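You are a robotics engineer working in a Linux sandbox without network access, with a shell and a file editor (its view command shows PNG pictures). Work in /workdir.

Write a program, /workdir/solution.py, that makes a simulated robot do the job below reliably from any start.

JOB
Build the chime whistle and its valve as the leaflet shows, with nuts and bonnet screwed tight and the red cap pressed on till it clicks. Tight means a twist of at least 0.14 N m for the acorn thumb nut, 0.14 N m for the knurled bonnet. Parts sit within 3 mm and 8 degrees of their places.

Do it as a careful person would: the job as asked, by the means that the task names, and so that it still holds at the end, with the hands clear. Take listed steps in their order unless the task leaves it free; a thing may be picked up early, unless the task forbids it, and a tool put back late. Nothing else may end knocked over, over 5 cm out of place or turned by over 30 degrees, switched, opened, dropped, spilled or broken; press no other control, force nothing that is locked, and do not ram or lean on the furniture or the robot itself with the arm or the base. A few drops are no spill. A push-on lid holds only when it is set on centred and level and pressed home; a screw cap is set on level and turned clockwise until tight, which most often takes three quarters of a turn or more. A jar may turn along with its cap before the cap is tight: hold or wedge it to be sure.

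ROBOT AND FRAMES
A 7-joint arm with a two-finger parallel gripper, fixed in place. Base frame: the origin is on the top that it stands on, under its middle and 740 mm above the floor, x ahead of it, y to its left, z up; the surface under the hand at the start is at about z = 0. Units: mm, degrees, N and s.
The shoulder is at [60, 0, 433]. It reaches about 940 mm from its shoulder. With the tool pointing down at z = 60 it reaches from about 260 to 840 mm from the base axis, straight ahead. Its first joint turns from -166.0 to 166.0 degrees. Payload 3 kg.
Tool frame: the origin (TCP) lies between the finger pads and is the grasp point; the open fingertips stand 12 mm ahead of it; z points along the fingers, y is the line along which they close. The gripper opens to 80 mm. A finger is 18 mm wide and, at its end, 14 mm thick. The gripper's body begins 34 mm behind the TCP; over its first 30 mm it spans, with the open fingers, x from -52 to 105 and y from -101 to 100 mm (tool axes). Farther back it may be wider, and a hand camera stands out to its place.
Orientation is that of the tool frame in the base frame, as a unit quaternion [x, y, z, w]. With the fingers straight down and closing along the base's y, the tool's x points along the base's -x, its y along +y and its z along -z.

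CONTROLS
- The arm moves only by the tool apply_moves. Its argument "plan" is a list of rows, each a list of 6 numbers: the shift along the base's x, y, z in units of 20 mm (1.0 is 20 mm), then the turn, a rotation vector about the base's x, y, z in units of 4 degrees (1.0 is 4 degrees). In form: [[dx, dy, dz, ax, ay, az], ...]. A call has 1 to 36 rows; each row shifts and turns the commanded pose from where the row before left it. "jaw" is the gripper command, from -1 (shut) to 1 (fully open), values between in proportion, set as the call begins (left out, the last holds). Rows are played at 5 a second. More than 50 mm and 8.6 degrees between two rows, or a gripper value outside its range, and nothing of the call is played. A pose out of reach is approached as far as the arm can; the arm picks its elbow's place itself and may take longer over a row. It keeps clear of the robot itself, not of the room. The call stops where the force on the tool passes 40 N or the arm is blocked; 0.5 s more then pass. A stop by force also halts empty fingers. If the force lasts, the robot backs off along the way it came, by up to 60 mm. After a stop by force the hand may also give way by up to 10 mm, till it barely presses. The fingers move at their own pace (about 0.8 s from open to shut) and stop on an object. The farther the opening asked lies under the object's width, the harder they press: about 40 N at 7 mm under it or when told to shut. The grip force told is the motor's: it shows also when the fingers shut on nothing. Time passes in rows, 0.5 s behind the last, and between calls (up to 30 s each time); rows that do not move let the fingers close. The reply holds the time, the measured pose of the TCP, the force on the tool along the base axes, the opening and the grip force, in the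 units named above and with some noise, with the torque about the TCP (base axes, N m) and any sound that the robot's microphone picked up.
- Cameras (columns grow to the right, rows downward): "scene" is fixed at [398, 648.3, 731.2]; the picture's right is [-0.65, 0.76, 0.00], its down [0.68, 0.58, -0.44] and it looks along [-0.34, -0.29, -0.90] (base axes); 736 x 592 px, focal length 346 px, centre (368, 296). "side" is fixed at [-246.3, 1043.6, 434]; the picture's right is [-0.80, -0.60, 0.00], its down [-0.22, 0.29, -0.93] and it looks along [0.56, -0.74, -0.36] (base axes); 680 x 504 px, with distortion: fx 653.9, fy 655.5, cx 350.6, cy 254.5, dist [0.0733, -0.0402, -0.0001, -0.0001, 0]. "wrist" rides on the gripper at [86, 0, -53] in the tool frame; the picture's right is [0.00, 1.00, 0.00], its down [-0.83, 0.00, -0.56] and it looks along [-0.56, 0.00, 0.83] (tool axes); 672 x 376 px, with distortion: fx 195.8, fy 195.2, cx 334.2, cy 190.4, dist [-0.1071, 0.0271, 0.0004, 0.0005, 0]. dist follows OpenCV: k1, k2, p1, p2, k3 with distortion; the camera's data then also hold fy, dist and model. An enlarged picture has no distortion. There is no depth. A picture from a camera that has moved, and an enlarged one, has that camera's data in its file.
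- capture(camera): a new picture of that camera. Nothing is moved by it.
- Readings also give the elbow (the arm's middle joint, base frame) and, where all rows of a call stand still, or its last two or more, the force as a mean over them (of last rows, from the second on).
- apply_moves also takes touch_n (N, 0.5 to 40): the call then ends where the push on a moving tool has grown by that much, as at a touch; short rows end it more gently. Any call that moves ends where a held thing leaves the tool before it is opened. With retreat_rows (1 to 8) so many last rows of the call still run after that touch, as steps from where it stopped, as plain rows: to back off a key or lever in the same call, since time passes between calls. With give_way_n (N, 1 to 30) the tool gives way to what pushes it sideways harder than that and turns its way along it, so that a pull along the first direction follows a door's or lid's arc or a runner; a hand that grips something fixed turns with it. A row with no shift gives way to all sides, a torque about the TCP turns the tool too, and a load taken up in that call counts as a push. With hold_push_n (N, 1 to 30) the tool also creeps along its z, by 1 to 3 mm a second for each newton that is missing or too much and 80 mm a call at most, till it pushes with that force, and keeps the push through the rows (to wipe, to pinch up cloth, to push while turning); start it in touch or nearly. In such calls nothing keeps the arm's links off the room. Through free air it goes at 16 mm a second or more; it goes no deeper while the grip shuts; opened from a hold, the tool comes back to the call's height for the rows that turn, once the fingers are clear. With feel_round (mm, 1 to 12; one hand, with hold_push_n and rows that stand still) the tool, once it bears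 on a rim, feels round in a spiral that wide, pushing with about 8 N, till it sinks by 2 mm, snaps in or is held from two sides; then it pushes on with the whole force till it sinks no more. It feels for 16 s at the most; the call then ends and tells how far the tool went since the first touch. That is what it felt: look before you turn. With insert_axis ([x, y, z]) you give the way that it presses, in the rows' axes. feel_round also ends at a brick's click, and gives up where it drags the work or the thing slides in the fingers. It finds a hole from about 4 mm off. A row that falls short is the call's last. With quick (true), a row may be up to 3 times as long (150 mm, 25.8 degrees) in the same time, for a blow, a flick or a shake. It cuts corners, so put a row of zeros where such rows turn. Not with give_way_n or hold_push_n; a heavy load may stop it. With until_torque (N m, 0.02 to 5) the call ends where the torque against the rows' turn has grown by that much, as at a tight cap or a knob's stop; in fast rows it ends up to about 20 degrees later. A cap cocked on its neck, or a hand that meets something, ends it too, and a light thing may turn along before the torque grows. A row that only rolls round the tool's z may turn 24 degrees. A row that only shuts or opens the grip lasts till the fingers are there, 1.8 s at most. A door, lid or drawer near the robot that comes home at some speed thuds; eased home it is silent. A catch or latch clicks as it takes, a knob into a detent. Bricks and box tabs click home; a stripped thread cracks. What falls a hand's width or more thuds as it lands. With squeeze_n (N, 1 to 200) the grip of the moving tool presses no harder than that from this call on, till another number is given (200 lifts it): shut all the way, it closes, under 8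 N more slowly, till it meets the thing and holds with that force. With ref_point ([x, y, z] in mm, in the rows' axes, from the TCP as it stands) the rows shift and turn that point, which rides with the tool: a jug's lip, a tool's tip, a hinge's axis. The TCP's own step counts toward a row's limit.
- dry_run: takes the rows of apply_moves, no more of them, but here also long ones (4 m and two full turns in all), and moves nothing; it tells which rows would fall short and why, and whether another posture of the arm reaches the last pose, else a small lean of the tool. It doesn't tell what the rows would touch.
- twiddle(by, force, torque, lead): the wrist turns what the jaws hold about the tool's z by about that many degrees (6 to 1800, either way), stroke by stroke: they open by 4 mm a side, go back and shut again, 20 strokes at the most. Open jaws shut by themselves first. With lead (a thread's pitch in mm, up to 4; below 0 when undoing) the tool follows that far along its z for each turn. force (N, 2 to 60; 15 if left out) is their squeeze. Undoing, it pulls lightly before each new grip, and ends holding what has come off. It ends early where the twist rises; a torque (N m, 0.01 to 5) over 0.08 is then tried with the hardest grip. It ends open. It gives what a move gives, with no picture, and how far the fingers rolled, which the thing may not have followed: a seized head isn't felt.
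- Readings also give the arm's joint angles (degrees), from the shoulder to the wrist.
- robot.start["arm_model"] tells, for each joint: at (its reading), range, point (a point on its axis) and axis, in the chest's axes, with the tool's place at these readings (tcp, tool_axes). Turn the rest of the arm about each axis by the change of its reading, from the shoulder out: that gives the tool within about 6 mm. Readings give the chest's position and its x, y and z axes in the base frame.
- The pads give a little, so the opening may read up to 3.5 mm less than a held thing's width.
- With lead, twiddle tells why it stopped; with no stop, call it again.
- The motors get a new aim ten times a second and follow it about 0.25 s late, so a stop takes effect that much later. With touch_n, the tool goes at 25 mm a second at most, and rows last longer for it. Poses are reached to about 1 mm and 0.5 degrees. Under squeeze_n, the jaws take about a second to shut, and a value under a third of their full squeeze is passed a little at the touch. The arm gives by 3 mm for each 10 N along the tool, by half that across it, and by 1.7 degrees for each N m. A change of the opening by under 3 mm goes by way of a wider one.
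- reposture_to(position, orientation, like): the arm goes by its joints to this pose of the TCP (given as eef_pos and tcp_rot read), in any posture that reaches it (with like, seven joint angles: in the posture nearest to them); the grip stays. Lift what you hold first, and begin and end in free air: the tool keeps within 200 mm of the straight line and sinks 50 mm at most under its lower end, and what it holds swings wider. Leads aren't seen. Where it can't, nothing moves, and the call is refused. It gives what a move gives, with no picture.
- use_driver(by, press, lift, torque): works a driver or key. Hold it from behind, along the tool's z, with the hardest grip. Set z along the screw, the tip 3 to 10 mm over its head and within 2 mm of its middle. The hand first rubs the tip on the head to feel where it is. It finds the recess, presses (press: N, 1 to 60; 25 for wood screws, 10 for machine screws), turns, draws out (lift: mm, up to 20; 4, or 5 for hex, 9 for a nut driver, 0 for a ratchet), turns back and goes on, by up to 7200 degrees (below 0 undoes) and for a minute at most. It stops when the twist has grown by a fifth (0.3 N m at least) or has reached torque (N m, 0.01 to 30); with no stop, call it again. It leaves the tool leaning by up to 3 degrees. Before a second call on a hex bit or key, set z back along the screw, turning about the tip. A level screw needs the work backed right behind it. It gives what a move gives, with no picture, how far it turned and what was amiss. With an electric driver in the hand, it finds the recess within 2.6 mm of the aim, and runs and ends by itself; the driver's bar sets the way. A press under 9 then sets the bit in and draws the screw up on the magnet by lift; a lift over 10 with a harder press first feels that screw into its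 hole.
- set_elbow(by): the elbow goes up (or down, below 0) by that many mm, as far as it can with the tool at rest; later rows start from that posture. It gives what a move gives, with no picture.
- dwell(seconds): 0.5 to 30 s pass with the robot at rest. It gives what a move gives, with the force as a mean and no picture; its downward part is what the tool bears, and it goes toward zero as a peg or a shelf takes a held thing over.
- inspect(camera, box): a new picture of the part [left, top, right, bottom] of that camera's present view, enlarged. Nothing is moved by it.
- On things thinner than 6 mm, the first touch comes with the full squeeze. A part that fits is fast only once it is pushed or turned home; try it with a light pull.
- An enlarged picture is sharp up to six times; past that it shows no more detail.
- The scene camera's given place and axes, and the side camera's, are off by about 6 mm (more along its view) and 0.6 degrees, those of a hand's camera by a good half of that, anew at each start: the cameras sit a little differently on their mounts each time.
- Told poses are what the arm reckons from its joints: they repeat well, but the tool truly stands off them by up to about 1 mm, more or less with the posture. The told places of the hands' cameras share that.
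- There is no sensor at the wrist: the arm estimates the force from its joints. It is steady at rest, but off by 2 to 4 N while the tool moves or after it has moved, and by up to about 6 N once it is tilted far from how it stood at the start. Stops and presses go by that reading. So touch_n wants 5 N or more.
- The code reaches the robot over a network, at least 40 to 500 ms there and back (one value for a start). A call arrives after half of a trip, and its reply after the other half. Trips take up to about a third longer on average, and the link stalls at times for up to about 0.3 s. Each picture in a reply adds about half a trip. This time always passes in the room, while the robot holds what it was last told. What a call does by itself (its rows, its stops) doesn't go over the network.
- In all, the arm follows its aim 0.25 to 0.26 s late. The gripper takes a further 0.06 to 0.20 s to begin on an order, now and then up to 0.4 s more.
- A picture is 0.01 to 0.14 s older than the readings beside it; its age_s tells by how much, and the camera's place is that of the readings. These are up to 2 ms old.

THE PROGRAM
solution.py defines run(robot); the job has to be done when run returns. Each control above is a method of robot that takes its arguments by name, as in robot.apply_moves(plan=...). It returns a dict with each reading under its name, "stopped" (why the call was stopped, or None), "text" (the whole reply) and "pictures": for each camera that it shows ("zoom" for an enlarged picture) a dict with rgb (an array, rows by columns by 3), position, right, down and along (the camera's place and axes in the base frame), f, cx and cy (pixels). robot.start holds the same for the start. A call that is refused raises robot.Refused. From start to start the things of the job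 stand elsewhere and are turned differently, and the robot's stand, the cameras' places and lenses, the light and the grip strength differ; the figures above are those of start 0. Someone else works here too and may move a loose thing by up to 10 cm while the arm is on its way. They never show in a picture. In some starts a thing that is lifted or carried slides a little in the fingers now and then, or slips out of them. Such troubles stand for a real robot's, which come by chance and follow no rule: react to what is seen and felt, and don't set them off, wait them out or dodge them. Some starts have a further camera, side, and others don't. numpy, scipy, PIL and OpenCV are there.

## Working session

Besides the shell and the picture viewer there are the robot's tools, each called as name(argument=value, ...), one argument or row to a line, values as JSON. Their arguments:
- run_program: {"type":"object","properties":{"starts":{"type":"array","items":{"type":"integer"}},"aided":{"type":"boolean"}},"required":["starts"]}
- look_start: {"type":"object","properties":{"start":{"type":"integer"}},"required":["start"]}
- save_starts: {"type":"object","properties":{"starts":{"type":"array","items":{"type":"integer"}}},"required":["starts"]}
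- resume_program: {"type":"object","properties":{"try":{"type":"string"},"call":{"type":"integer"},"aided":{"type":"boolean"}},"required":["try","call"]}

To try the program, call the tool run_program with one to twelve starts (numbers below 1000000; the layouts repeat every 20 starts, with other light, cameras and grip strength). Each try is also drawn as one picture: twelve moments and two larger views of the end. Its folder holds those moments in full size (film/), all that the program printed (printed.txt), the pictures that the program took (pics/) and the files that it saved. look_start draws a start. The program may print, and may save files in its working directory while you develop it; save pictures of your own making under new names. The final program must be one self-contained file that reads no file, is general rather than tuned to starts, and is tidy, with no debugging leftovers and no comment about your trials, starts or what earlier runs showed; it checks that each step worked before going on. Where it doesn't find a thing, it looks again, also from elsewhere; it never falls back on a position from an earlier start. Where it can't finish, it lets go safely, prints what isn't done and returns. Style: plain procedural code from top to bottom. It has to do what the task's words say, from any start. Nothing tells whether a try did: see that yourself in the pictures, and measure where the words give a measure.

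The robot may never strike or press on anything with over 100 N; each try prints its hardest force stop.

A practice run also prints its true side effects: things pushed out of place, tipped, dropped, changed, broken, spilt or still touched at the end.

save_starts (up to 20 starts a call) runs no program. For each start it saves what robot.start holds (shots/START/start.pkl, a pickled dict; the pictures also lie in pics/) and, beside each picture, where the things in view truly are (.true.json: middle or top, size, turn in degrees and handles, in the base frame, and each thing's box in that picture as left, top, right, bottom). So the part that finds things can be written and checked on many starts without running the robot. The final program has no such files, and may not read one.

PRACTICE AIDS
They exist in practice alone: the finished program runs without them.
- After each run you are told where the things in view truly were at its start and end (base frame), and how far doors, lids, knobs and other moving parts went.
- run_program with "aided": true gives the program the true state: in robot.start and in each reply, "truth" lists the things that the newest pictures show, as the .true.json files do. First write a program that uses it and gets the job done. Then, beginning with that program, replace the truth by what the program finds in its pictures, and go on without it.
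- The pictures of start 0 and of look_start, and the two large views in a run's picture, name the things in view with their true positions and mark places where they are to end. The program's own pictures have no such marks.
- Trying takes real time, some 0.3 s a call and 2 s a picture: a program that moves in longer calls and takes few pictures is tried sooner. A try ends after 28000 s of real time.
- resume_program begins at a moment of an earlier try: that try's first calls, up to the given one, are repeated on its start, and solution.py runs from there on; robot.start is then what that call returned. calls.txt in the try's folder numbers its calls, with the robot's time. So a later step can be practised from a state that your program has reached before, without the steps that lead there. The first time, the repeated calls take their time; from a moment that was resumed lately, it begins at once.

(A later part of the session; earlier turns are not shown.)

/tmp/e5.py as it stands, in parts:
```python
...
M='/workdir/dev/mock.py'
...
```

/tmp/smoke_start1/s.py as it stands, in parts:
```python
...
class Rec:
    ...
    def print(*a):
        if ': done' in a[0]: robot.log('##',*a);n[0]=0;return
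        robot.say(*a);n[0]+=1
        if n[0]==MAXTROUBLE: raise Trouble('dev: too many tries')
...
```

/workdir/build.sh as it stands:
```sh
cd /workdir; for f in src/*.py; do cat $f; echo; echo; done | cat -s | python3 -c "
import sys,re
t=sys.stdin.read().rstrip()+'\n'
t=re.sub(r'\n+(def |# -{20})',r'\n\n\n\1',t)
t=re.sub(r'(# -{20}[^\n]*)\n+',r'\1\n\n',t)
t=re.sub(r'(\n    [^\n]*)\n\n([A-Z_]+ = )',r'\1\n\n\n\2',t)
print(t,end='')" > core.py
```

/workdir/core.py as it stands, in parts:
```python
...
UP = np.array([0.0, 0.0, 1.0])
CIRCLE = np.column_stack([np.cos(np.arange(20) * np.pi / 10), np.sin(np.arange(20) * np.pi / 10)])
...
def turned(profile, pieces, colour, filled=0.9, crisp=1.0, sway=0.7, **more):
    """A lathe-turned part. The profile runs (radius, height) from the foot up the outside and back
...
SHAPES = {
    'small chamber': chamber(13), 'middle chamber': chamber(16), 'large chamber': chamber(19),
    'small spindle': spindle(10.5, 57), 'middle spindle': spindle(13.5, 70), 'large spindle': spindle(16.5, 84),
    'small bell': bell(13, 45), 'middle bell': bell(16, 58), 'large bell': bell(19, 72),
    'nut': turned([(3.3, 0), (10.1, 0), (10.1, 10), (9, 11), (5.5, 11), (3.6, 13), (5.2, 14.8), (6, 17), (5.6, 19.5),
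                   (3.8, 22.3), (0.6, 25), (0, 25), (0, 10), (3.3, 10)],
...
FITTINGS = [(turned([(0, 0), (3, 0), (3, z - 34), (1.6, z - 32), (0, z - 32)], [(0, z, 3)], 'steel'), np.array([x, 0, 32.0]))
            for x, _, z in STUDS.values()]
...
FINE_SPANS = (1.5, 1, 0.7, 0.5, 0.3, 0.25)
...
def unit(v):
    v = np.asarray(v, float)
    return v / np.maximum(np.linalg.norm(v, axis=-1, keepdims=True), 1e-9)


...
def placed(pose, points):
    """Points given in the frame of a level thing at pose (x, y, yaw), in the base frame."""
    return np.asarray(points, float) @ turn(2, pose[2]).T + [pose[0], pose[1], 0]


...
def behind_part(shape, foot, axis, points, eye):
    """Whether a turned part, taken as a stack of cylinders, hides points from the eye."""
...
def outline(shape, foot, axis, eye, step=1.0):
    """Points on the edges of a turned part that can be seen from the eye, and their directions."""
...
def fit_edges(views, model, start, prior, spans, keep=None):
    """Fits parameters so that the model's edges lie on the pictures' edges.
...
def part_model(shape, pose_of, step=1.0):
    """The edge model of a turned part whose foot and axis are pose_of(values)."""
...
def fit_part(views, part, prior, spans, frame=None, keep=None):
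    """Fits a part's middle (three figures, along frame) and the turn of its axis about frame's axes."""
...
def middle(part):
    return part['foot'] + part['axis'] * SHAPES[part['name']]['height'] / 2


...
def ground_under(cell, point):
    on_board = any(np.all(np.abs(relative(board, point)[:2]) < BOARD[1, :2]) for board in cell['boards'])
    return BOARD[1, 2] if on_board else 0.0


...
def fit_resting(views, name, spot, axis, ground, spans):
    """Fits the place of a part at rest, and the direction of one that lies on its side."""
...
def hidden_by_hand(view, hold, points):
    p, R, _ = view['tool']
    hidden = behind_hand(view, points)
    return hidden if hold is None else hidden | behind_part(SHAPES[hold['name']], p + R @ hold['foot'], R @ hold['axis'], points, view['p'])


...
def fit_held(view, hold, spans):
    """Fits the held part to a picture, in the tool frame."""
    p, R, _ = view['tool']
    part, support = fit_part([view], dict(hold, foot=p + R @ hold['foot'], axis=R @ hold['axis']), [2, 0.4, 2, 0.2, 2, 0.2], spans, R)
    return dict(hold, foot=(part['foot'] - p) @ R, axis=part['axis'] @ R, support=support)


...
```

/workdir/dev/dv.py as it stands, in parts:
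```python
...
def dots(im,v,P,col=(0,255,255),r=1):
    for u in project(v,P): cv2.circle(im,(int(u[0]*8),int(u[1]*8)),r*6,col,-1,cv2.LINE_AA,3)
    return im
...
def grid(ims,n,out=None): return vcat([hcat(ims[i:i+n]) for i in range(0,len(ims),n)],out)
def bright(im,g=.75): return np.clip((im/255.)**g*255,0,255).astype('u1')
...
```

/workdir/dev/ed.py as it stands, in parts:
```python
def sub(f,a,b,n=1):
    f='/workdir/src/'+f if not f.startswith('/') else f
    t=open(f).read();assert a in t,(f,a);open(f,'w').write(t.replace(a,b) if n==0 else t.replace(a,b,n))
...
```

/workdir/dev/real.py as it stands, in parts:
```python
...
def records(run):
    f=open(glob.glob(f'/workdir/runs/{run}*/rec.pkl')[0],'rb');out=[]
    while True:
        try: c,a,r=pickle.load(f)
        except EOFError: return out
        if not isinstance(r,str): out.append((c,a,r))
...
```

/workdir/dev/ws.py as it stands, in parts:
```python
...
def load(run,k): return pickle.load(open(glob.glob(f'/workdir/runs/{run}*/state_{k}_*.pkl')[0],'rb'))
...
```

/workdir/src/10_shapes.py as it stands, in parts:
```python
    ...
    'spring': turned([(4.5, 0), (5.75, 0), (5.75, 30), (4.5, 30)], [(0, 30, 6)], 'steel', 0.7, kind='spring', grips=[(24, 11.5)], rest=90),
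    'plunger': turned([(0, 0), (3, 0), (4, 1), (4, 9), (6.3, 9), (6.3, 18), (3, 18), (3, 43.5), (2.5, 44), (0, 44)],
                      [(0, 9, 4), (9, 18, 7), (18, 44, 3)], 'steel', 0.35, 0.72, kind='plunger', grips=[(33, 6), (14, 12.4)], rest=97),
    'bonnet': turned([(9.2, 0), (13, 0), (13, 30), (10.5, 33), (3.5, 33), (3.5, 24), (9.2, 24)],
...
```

View /tmp/a.png

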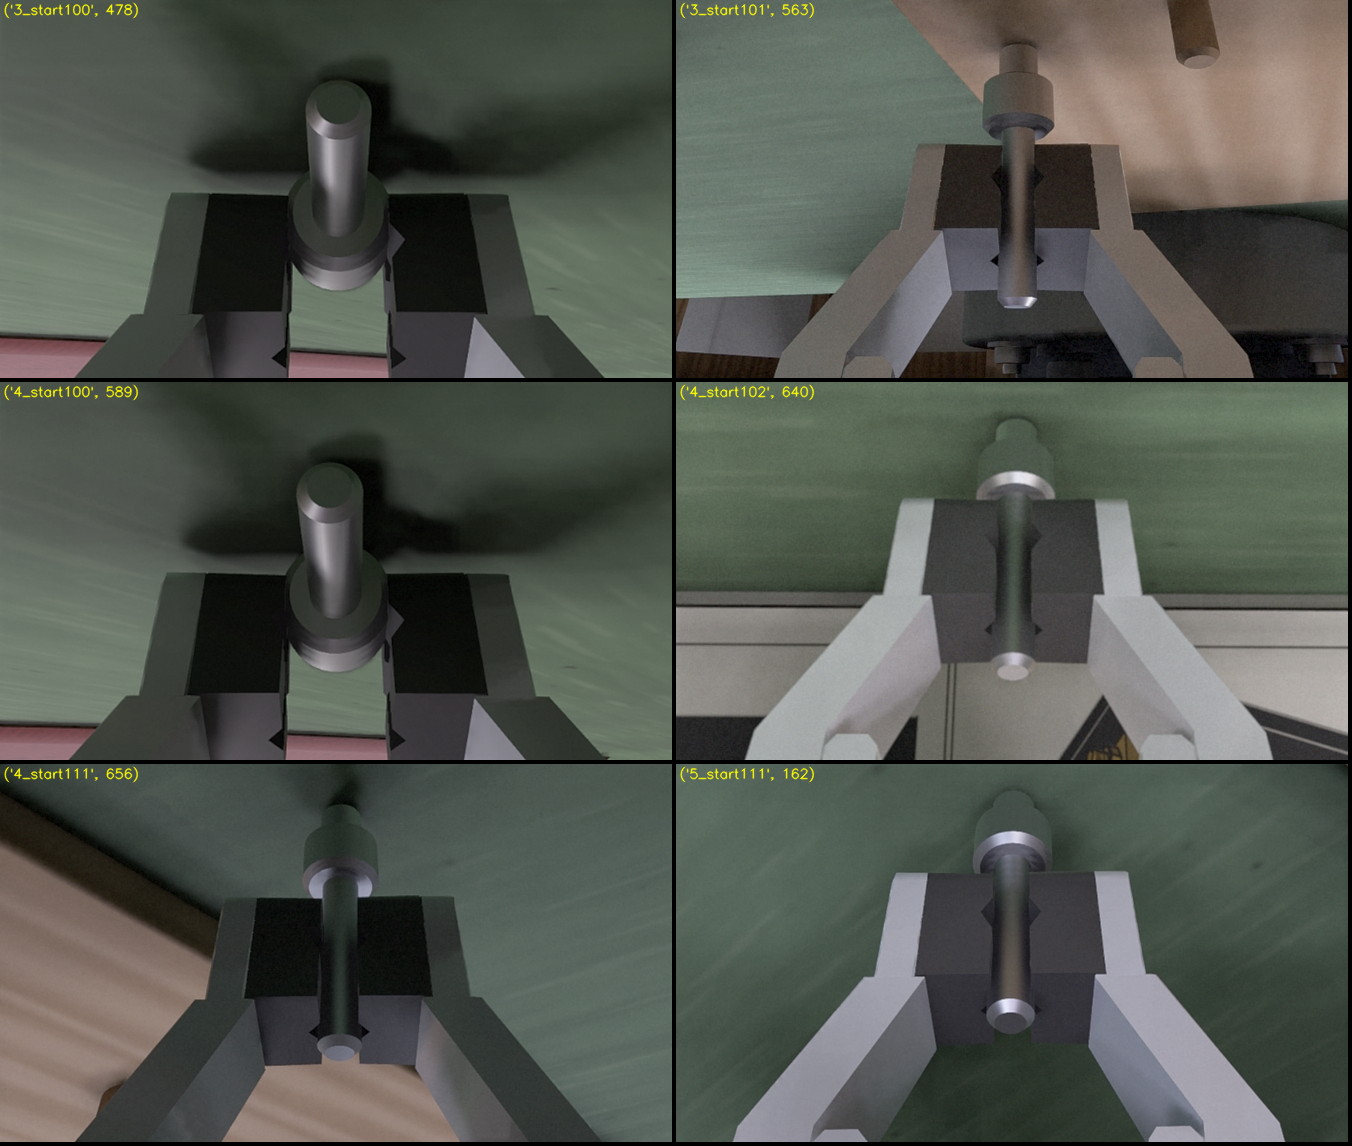

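```bash
cd /workdir && cat > dev/steel4.py <<'E'
from at import *
D=pickle.load(open('/tmp/steel.pkl','rb'))
J=[]
for d in D:
    v=d['view'];name=(d['part'] or d['hold'] or {}).get('name')
    if name!='plunger': continue
    if d['who']=='confirm':
        p=d['part'];g=ground_under(d['cell'],middle(p))
        q,s=max((fit_resting([v],name,middle(p)*[1,1,0],p['axis'],g,sp) for sp in ((3, 2) + FINE_SPANS[:5], FINE_SPANS[1:5])),key=lambda x:x[1])
        J.append((d,v,q,g))
    if d['who']=='take':
        p,R,_=v['tool'];h=fit_held(v,d['hold'],(3,2)+FINE_SPANS);J.append((d,v,dict(h,foot=p+R@h['foot'],axis=R@h['axis']),None))
def mk(x):
    r0,c0,h1,rc,h2,c2,rs,c3,H=x
    return turned([(0,0),(r0-c0,0),(r0,c0),(r0,h1),(rc,h1),(rc,h2-c2),(rc-c2,h2),(rs,h2),(rs,H-c3),(rs-c3,H),(0,H)],[(0,h1,r0),(h1,h2,7),(h2,H,rs)],'steel',.35,.72,kind='plunger',grips=[(33,6),(14,12.4)],rest=97)
def score(x,show=False):
    SHAPES['plunger']=mk(x);S=[];ims=[]
    for d,v,q,g in J:
        if g is None: f,s=fit_part([v],q,[2,2,2,1,1,1],(.7,.4,.25,.2))
        else: f,s=fit_resting([v],'plunger',middle(q)*[1,1,0],q['axis'],g,(.7,.4,.25,.2))
        S.append(s)
        if show: ims.append(dots(bright(v['rgb']),v,outline(SHAPES['plunger'],f['foot'],f['axis'],v['p'])[0],(255,0,255))[:,170:500])
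    if show: grid(ims,4,'/tmp/a.png');print(np.round(S,2))
    return np.mean(S)
x=np.array([4,.6,9,6.4,18,1,3,1,44.]);b=score(x);print(b)
for st in (.5,.5,.25,.12):
    for k in range(9):
        for s in (1,-1):
            while True:
                y=x.copy();y[k]+=s*st
                if y.min()<.1: break
                c=score(y)
                if c<=b+1e-3: break
                x,b=y,c
    print(st,x,b,flush=True)
score(x,True)
E
time dev/py dev/steel4.py
```

```text
0.6313259719811432
0.5 [ 3.5  1.6  9.5  6.4 17.5  1.   3.   1.  44.5] 0.6959834899214883
0.5 [ 3.5  2.1  9.   6.4 17.5  1.   3.   1.  44.5] 0.7086224843009372
0.25 [ 3.75  1.85  9.    6.4  17.5   1.25  3.    1.   44.5 ] 0.741702510218175
0.12 [ 3.75  1.85  8.88  6.52 17.62  1.25  3.    1.   44.38] 0.7514288546155429
[0.74 0.88 0.83 0.8  0.51 0.87 0.7  0.81 0.81 0.87 0.75 0.44]
real	0m18.671s
user	0m18.399s
sys	0m0.233s
```

View /tmp/a.png

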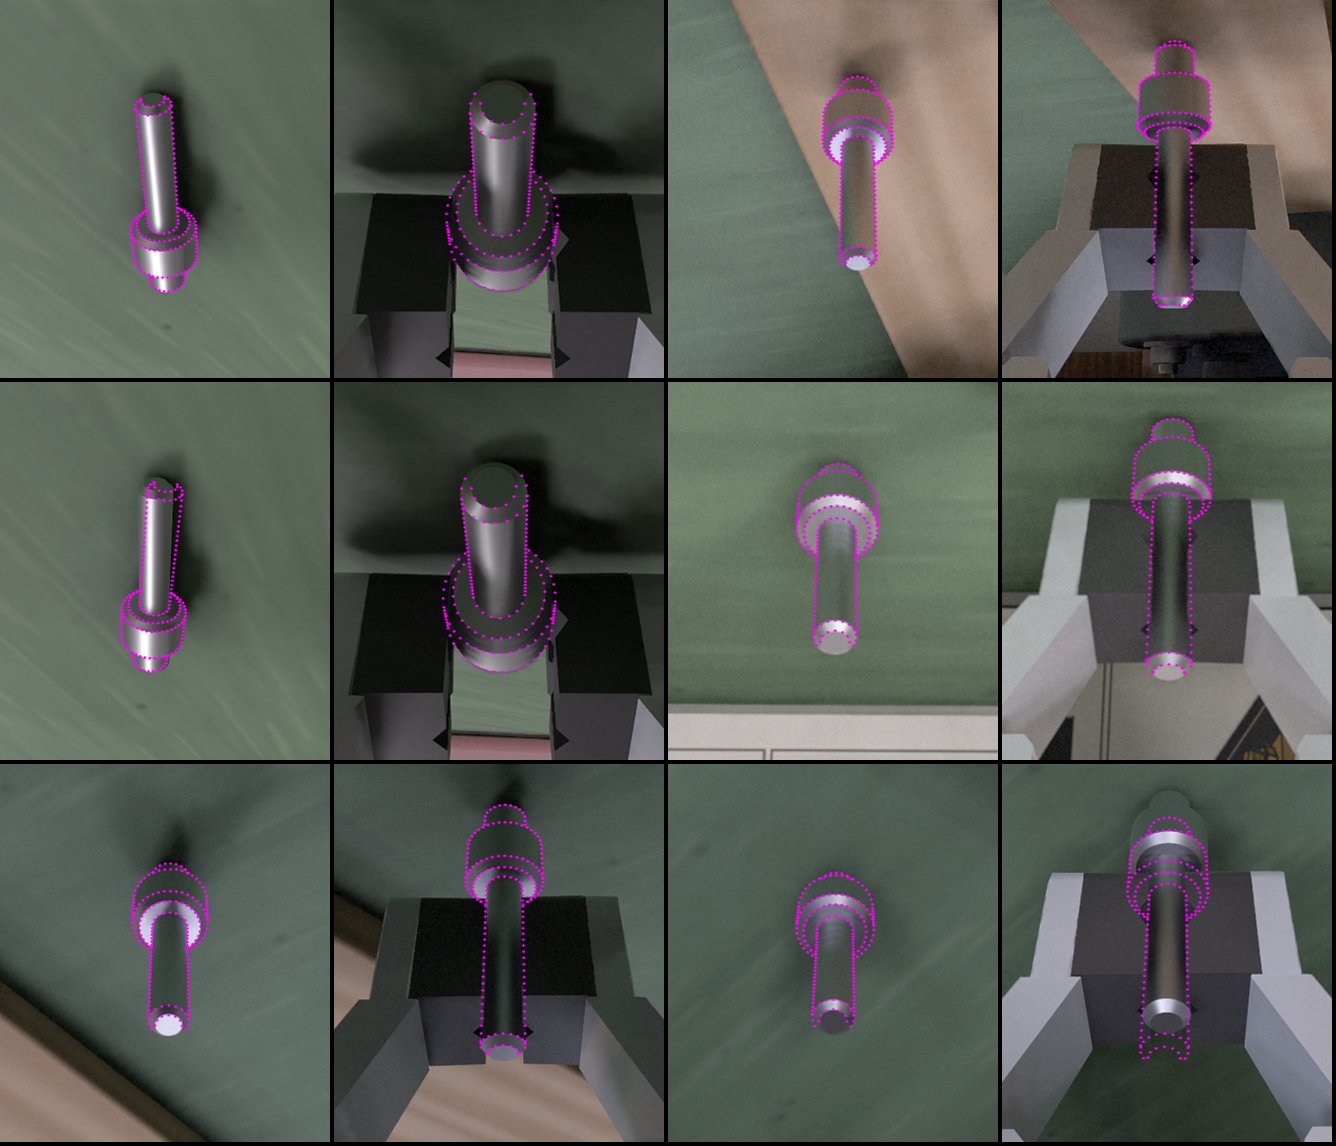

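```bash
cd /workdir && cat > /tmp/e.py <<'E'
from ed import *
sub('10_shapes.py' if 0 else 'src/10_shapes.py',"""[(0, 0), (3, 0), (4, 1), (4, 9), (6.3, 9), (6.3, 18), (3, 18), (3, 43.5), (2.5, 44), (0, 44)],
                      [(0, 9, 4), (9, 18, 7), (18, 44, 3)], 'steel', 0.35, 0.72, kind='plunger', grips=[(33, 6), (14, 12.4)], rest=97)""",
"""[(0, 0), (2, 0), (3.7, 1.7), (3.7, 8.8), (6.4, 8.8), (6.4, 16.3), (5.2, 17.5), (3, 17.5), (3, 43), (2, 44), (0, 44)],
                      [(0, 8.8, 4), (8.8, 17.5, 7), (17.5, 44, 3)], 'steel', 0.35, 0.8, kind='plunger', grips=[(33, 6), (13, 12.6)], rest=97)""")
E
cat dev/ed.py; dev/py /tmp/e.py; sh build.sh
cat > dev/steel5.py <<'E'
from at import *
D=pickle.load(open('/tmp/steel.pkl','rb'));ims=[]
for d in D:
    v=d['view']
    if d['who']=='find_tip' and d['k']==13:
        foot,low,high=d['tip'];shape=SHAPES['spring'];hold=d['hold']
        keep = lambda view, points: (points[:, 2] > low) & (points[:, 2] < high + 1) & ~hidden_by_hand(view, hold, points)
        f=unit((foot-v['p'])*[1,1,0]);s=np.cross(UP,f)
        model = part_model(shape, lambda values: (foot + np.append(values, 0), UP), 0.5)
        fits = [fit_edges([v], model, np.zeros(2), [1.5, 1.5], FINE_SPANS, keep)]+[fit_edges([v], model, 2 * way, [1.5, 1.5], FINE_SPANS[1:], keep) for way in CIRCLE[::3]]
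        val,sup,_=max(fits, key=lambda fit: fit[1] - 0.01 * np.linalg.norm(fit[0]))
        T=[t for t in d['truth'] if 'spring' in t['name']];V=[t for t in d['truth'] if 'body' in t['name']]
        print(d['run'],d['n'],'fit',np.round([val@f[:2],val@s[:2]],1),round(sup,2),'truth',T and np.round([(T[0]['centre']-foot)@f,(T[0]['centre']-foot)@s,T[0]['centre'][2]],1),T and T[0].get('size'),[t['name'] for t in d['truth']])
        im=bright(v['rgb'])
        P=outline(shape,foot+np.append(val,0),UP,v['p'])[0];dots(im,v,P[keep(v,P)][::2],(255,0,255))
        P=outline(FITTINGS[3][0],placed(d['cell']['manifold'],FITTINGS[3][1]),UP,v['p'])[0];dots(im,v,P[::2],(0,255,255))
        ims.append(txt(im[:,140:530],(d['run'][2:],d['n'])))
grid(ims,4,'/tmp/a.png')
E
dev/py dev/steel5.py
```

```text
def sub(f,a,b,n=1):
    f='/workdir/src/'+f if not f.startswith('/') else f
    t=open(f).read();assert a in t,(f,a);open(f,'w').write(t.replace(a,b) if n==0 else t.replace(a,b,n))
def func(f,name,new):
    """replace top-level function"""
    import re
    f='/workdir/src/'+f;t=open(f).read()
    m=re.search(r'^def '+name+r'\(.*?(?=^\S|\Z)',t,re.S|re.M);assert m,name
    rest=t[m.end():]
    open(f,'w').write(t[:m.start()]+(new.strip('\n')+'\n' if new else '')+('\n\n' if rest and new else '')+rest)
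023_start100 489 fit [-1.2 -0.2] 0.82 truth [] [] []
023_start101 571 fit [-2.3  0. ] 0.81 truth [] [] []
024_start100 598 fit [-0.5  0.3] 0.83 truth [-1.5 -0.8 59. ] [12.0, 11.0, 30.0] ['valve spring', 'valve plunger', 'knurled bonnet']
024_start100 634 fit [-0.5  0.4] 0.82 truth [-1.4 -0.9 59. ] [12.0, 11.0, 30.0] ['valve spring', 'valve plunger', 'knurled bonnet']
024_start102 648 fit [-2.1  0.7] 0.78 truth [ 0.4  0.9 59. ] [12.0, 11.0, 30.0] ['valve spring', 'valve plunger', 'knurled bonnet']
024_start111 665 fit [-1.5  0.1] 0.83 truth [-0.6  1.2 59. ] [12.0, 11.0, 30.0] ['valve spring', 'valve plunger', 'knurled bonnet']
025_start111 170 fit [-1.9 -0.6] 0.8 truth [ 0.5  0.  59. ] [12.0, 11.0, 30.0] ['valve spring', 'valve plunger', 'knurled bonnet']Traceback (most recent call last):
  File "/tmp/e.py", line 2, in <module>
    sub('10_shapes.py' if 0 else 'src/10_shapes.py',"""[(0, 0), (3, 0), (4, 1), (4, 9), (6.3, 9), (6.3, 18), (3, 18), (3, 43.5), (2.5, 44), (0, 44)],
    ~~~^^^^^^^^^^^^^^^^^^^^^^^^^^^^^^^^^^^^^^^^^^^^^^^^^^^^^^^^^^^^^^^^^^^^^^^^^^^^^^^^^^^^^^^^^^^^^^^^^^^^^^^^^^^^^^^^^^^^^^^^^^^^^^^^^^^^^^^^^^^^^^
                          [(0, 9, 4), (9, 18, 7), (18, 44, 3)], 'steel', 0.35, 0.72, kind='plunger', grips=[(33, 6), (14, 12.4)], rest=97)""",
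                          ^^^^^^^^^^^^^^^^^^^^^^^^^^^^^^^^^^^^^^^^^^^^^^^^^^^^^^^^^^^^^^^^^^^^^^^^^^^^^^^^^^^^^^^^^^^^^^^^^^^^^^^^^^^^^^^^^^^^
    """[(0, 0), (2, 0), (3.7, 1.7), (3.7, 8.8), (6.4, 8.8), (6.4, 16.3), (5.2, 17.5), (3, 17.5), (3, 43), (2, 44), (0, 44)],
    ^^^^^^^^^^^^^^^^^^^^^^^^^^^^^^^^^^^^^^^^^^^^^^^^^^^^^^^^^^^^^^^^^^^^^^^^^^^^^^^^^^^^^^^^^^^^^^^^^^^^^^^^^^^^^^^^^^^^^^^^
                          [(0, 8.8, 4), (8.8, 17.5, 7), (17.5, 44, 3)], 'steel', 0.35, 0.8, kind='plunger', grips=[(33, 6), (13, 12.6)], rest=97)""")
                          ^^^^^^^^^^^^^^^^^^^^^^^^^^^^^^^^^^^^^^^^^^^^^^^^^^^^^^^^^^^^^^^^^^^^^^^^^^^^^^^^^^^^^^^^^^^^^^^^^^^^^^^^^^^^^^^^^^^^^^^^^^^
  File "/workdir/dev/ed.py", line 3, in sub
    t=open(f).read();assert a in t,(f,a);open(f,'w').write(t.replace(a,b) if n==0 else t.replace(a,b,n))
      ~~~~^^^
FileNotFoundError: [Errno 2] No such file or directory: '/workdir/src/src/10_shapes.py'
```

View /tmp/a.png

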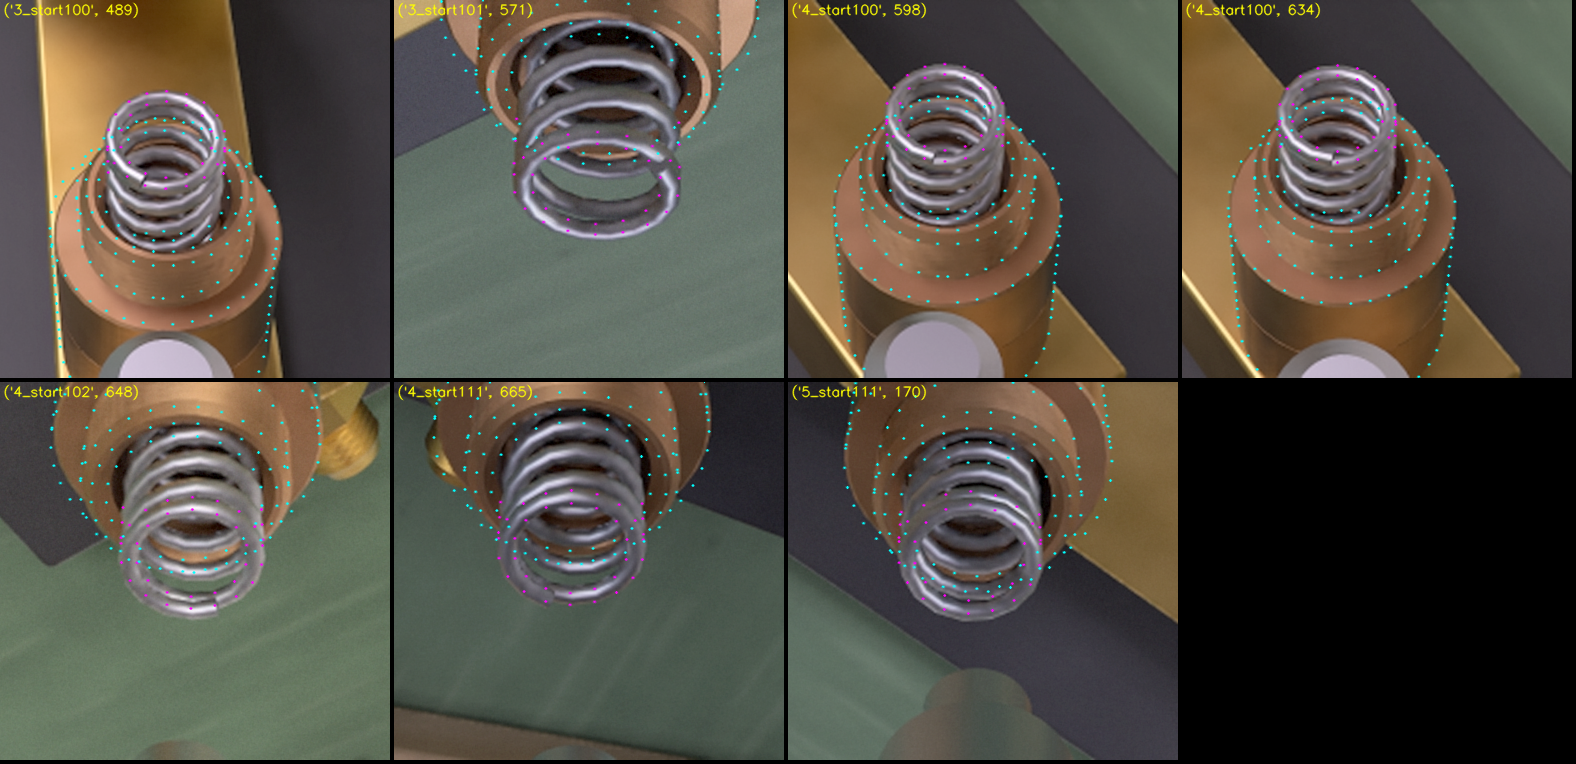

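```bash
cd /workdir && sed -i "s#sub('10_shapes.py' if 0 else 'src/10_shapes.py'#sub('10_shapes.py'#" /tmp/e.py && dev/py /tmp/e.py; sh build.sh
cat > dev/steel5.py <<'E'
from at import *
D=pickle.load(open('/tmp/steel.pkl','rb'));ims=[]
for d in D:
    v=d['view']
    if d['who']=='find_tip' and d['k']==13:
        foot,low,high=d['tip'];shape=SHAPES['spring'];hold=d['hold']
        f=unit((foot-v['p'])*[1,1,0]);s=np.cross(UP,f);F=lambda x:np.round([x[:2]@f[:2],x[:2]@s[:2]],1)
        out=[]
        for dz in (0,-.6,-1.2):
            keep = lambda view, points: (points[:, 2] > low) & (points[:, 2] < high + 1) & ~hidden_by_hand(view, hold, points)
            model = part_model(shape, lambda values: (foot + np.append(values, dz), UP), 0.5)
            fits = [fit_edges([v], model, np.zeros(2), [1.5, 1.5], FINE_SPANS, keep)]+[fit_edges([v], model, 2 * way, [1.5, 1.5], FINE_SPANS[1:], keep) for way in CIRCLE[::3]]
            val,sup,_=max(fits, key=lambda fit: fit[1] - 0.01 * np.linalg.norm(fit[0]));out+=[F(val),round(sup,2)]
        vf=placed(d['cell']['manifold'],FITTINGS[3][1])
        keep = lambda view, points: (points[:, 2] > 52) & ~hidden_by_hand(view, hold, points)&~behind_part(shape,foot,UP,points,view['p'])
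        val,sup,_=fit_edges([v], part_model(FITTINGS[3][0], lambda values: (vf + np.append(values, 0), UP), 0.5), np.zeros(2), [1.5, 1.5], FINE_SPANS, keep)
        T=[t for t in d['truth'] if 'spring' in t['name']]
        R=records(d['run']);M=[t for r in R[:d['n']] for t in (r[2].get('truth') or []) if 'manifold' in t['name']] if T else []
        if M: M=M[-1]
        print(d['run'],d['n'],'spring',*out,'valve',F(val),round(sup,2),'truth spring',T and F(T[0]['centre']-foot),M and {k:M[k] for k in M if k!='box'},d['cell']['manifold'])
E
dev/py dev/steel5.py
```

```text
023_start100 489 spring [-1.2 -0.2] 0.82 [-0.7 -0.2] 0.83 [-0.4 -0.2] 0.81 valve [-1.1 -0.4] 0.79 truth spring [] [] [353.42 303.64 277.13]
023_start101 571 spring [-2.3  0. ] 0.81 [-2.3  0.1] 0.82 [-0.5 -0.1] 0.82 valve [1.  0.1] 0.63 truth spring [] [] [383.53 -91.52 225.74]
024_start100 598 spring [-0.5  0.3] 0.83 [-0.1  0.3] 0.83 [0.3 0.3] 0.81 valve [-0.4  0.1] 0.76 truth spring [-1.5 -0.8] {'name': 'whistle manifold', 'centre': [354.0, 302.0, 70.0], 'size': [250.0, 90.0, 140.0], 'yaw': -83.0, 'tilt': 0, 'foot_top_z': [0.0, 140.0]} [353.41 302.94 277.25]
024_start100 634 spring [-0.5  0.4] 0.82 [-0.1  0.5] 0.8 [0.3 0.5] 0.8 valve [-0.2 -0.1] 0.76 truth spring [-1.4 -0.9] {'name': 'whistle manifold', 'centre': [354.0, 302.0, 70.0], 'size': [250.0, 90.0, 140.0], 'yaw': -83.0, 'tilt': 0, 'foot_top_z': [0.0, 140.0]} [353.36 302.96 277.2 ]
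024_start102 648 spring [-2.1  0.7] 0.78 [-1.1  0.7] 0.79 [-0.1  0.4] 0.77 valve [0.6 0.1] 0.59 truth spring [0.4 0.9] {'name': 'whistle manifold', 'centre': [410.0, 49.0, 70.0], 'size': [250.0, 90.0, 140.0], 'yaw': -43.0, 'tilt': 0, 'foot_top_z': [0.0, 140.0]} [409.42  48.54 317.34]
024_start111 665 spring [-1.5  0.1] 0.83 [-1.1  0.1] 0.82 [-0.3 -0.1] 0.78 valve [0.3 0.2] 0.58 truth spring [-0.6  1.2] {'name': 'whistle manifold', 'centre': [356.0, -73.0, 70.0], 'size': [250.0, 90.0, 140.0], 'yaw': -134.0, 'tilt': 0, 'foot_top_z': [0.0, 140.0]} [354.78 -73.25 226.66]
025_start111 170 spring [-1.9 -0.6] 0.8 [-2.  -0.3] 0.78 [-0.2 -0.5] 0.81 valve [-0.4 -0.2] 0.73 truth spring [0.5 0. ] {'name': 'whistle manifold', 'centre': [358.0, -75.0, 70.0], 'size': [250.0, 90.0, 140.0], 'yaw': -134.0, 'tilt': 0, 'foot_top_z': [0.0, 140.0]} [356.64 -75.06 225.78]
```

```bash
cd /workdir && cat > dev/steel6.py <<'E'
from at import *
D=pickle.load(open('/tmp/steel.pkl','rb'))
J=[]
for d in D:
    v=d['view'];name=(d['part'] or d['hold'] or {}).get('name')
    if name!='spring': continue
    if d['who']=='confirm':
        p=d['part'];g=ground_under(d['cell'],middle(p))
        q,s=max((fit_resting([v],name,middle(p)*[1,1,0],p['axis'],g,sp) for sp in ((3, 2) + FINE_SPANS[:5], FINE_SPANS[1:5])),key=lambda x:x[1])
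        J.append((d,v,q,g))
    if d['who']=='take':
        p,R,_=v['tool'];h=fit_held(v,d['hold'],(3,2)+FINE_SPANS);J.append((d,v,dict(h,foot=p+R@h['foot'],axis=R@h['axis']),None))
def mk(x):
    ri,ro,h0,H=x
    return turned([(ri,h0),(ro,h0),(ro,H),(ri,H)],[(0,30,6.5)],'steel',.7,kind='spring',grips=[(24,11.5)],rest=90)
def score(x,show=False):
    SHAPES['spring']=mk(x);S=[];ims=[]
    for d,v,q,g in J:
        f,s=fit_part([v],q,[2,2,2,1,1,1] if g is None else [2,2,.01,.01,.01,.01],(.7,.4,.25,.2))
        S.append(s)
        if show: ims.append(dots(bright(v['rgb']),v,outline(SHAPES['spring'],f['foot'],f['axis'],v['p'])[0],(255,0,255))[:,170:500])
    if show: grid(ims,4,'/tmp/a.png');print(np.round(S,2))
    return np.mean(S)
for h0 in (0,.5,1,1.5):
    print(h0,[round(score([4.5,5.75,h0,H]),3) for H in (28,28.5,29,29.5,30,30.5)])
print([round(score([ri,5.75,.5,29.5]),3) for ri in (4.1,4.3,4.5,4.7)],[round(score([4.5,ro,.5,29.5]),3) for ro in (5.5,5.65,5.8,6)])
score([4.5,5.75,.5,29.5],True)
E
time dev/py dev/steel6.py
```

```text
0 [np.float64(0.655), np.float64(0.665), np.float64(0.677), np.float64(0.694), np.float64(0.671), np.float64(0.646)]
0.5 [np.float64(0.658), np.float64(0.68), np.float64(0.677), np.float64(0.693), np.float64(0.68), np.float64(0.657)]
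1 [np.float64(0.67), np.float64(0.685), np.float64(0.669), np.float64(0.696), np.float64(0.692), np.float64(0.668)]
1.5 [np.float64(0.655), np.float64(0.679), np.float64(0.68), np.float64(0.698), np.float64(0.686), np.float64(0.686)]
[np.float64(0.668), np.float64(0.666), np.float64(0.693), np.float64(0.714)] [np.float64(0.703), np.float64(0.71), np.float64(0.674), np.float64(0.576)]
[0.69 0.68 0.62 0.68 0.7  0.72 0.73 0.78 0.67 0.72 0.66 0.65]
real	0m7.592s
user	0m7.319s
sys	0m0.192s
```

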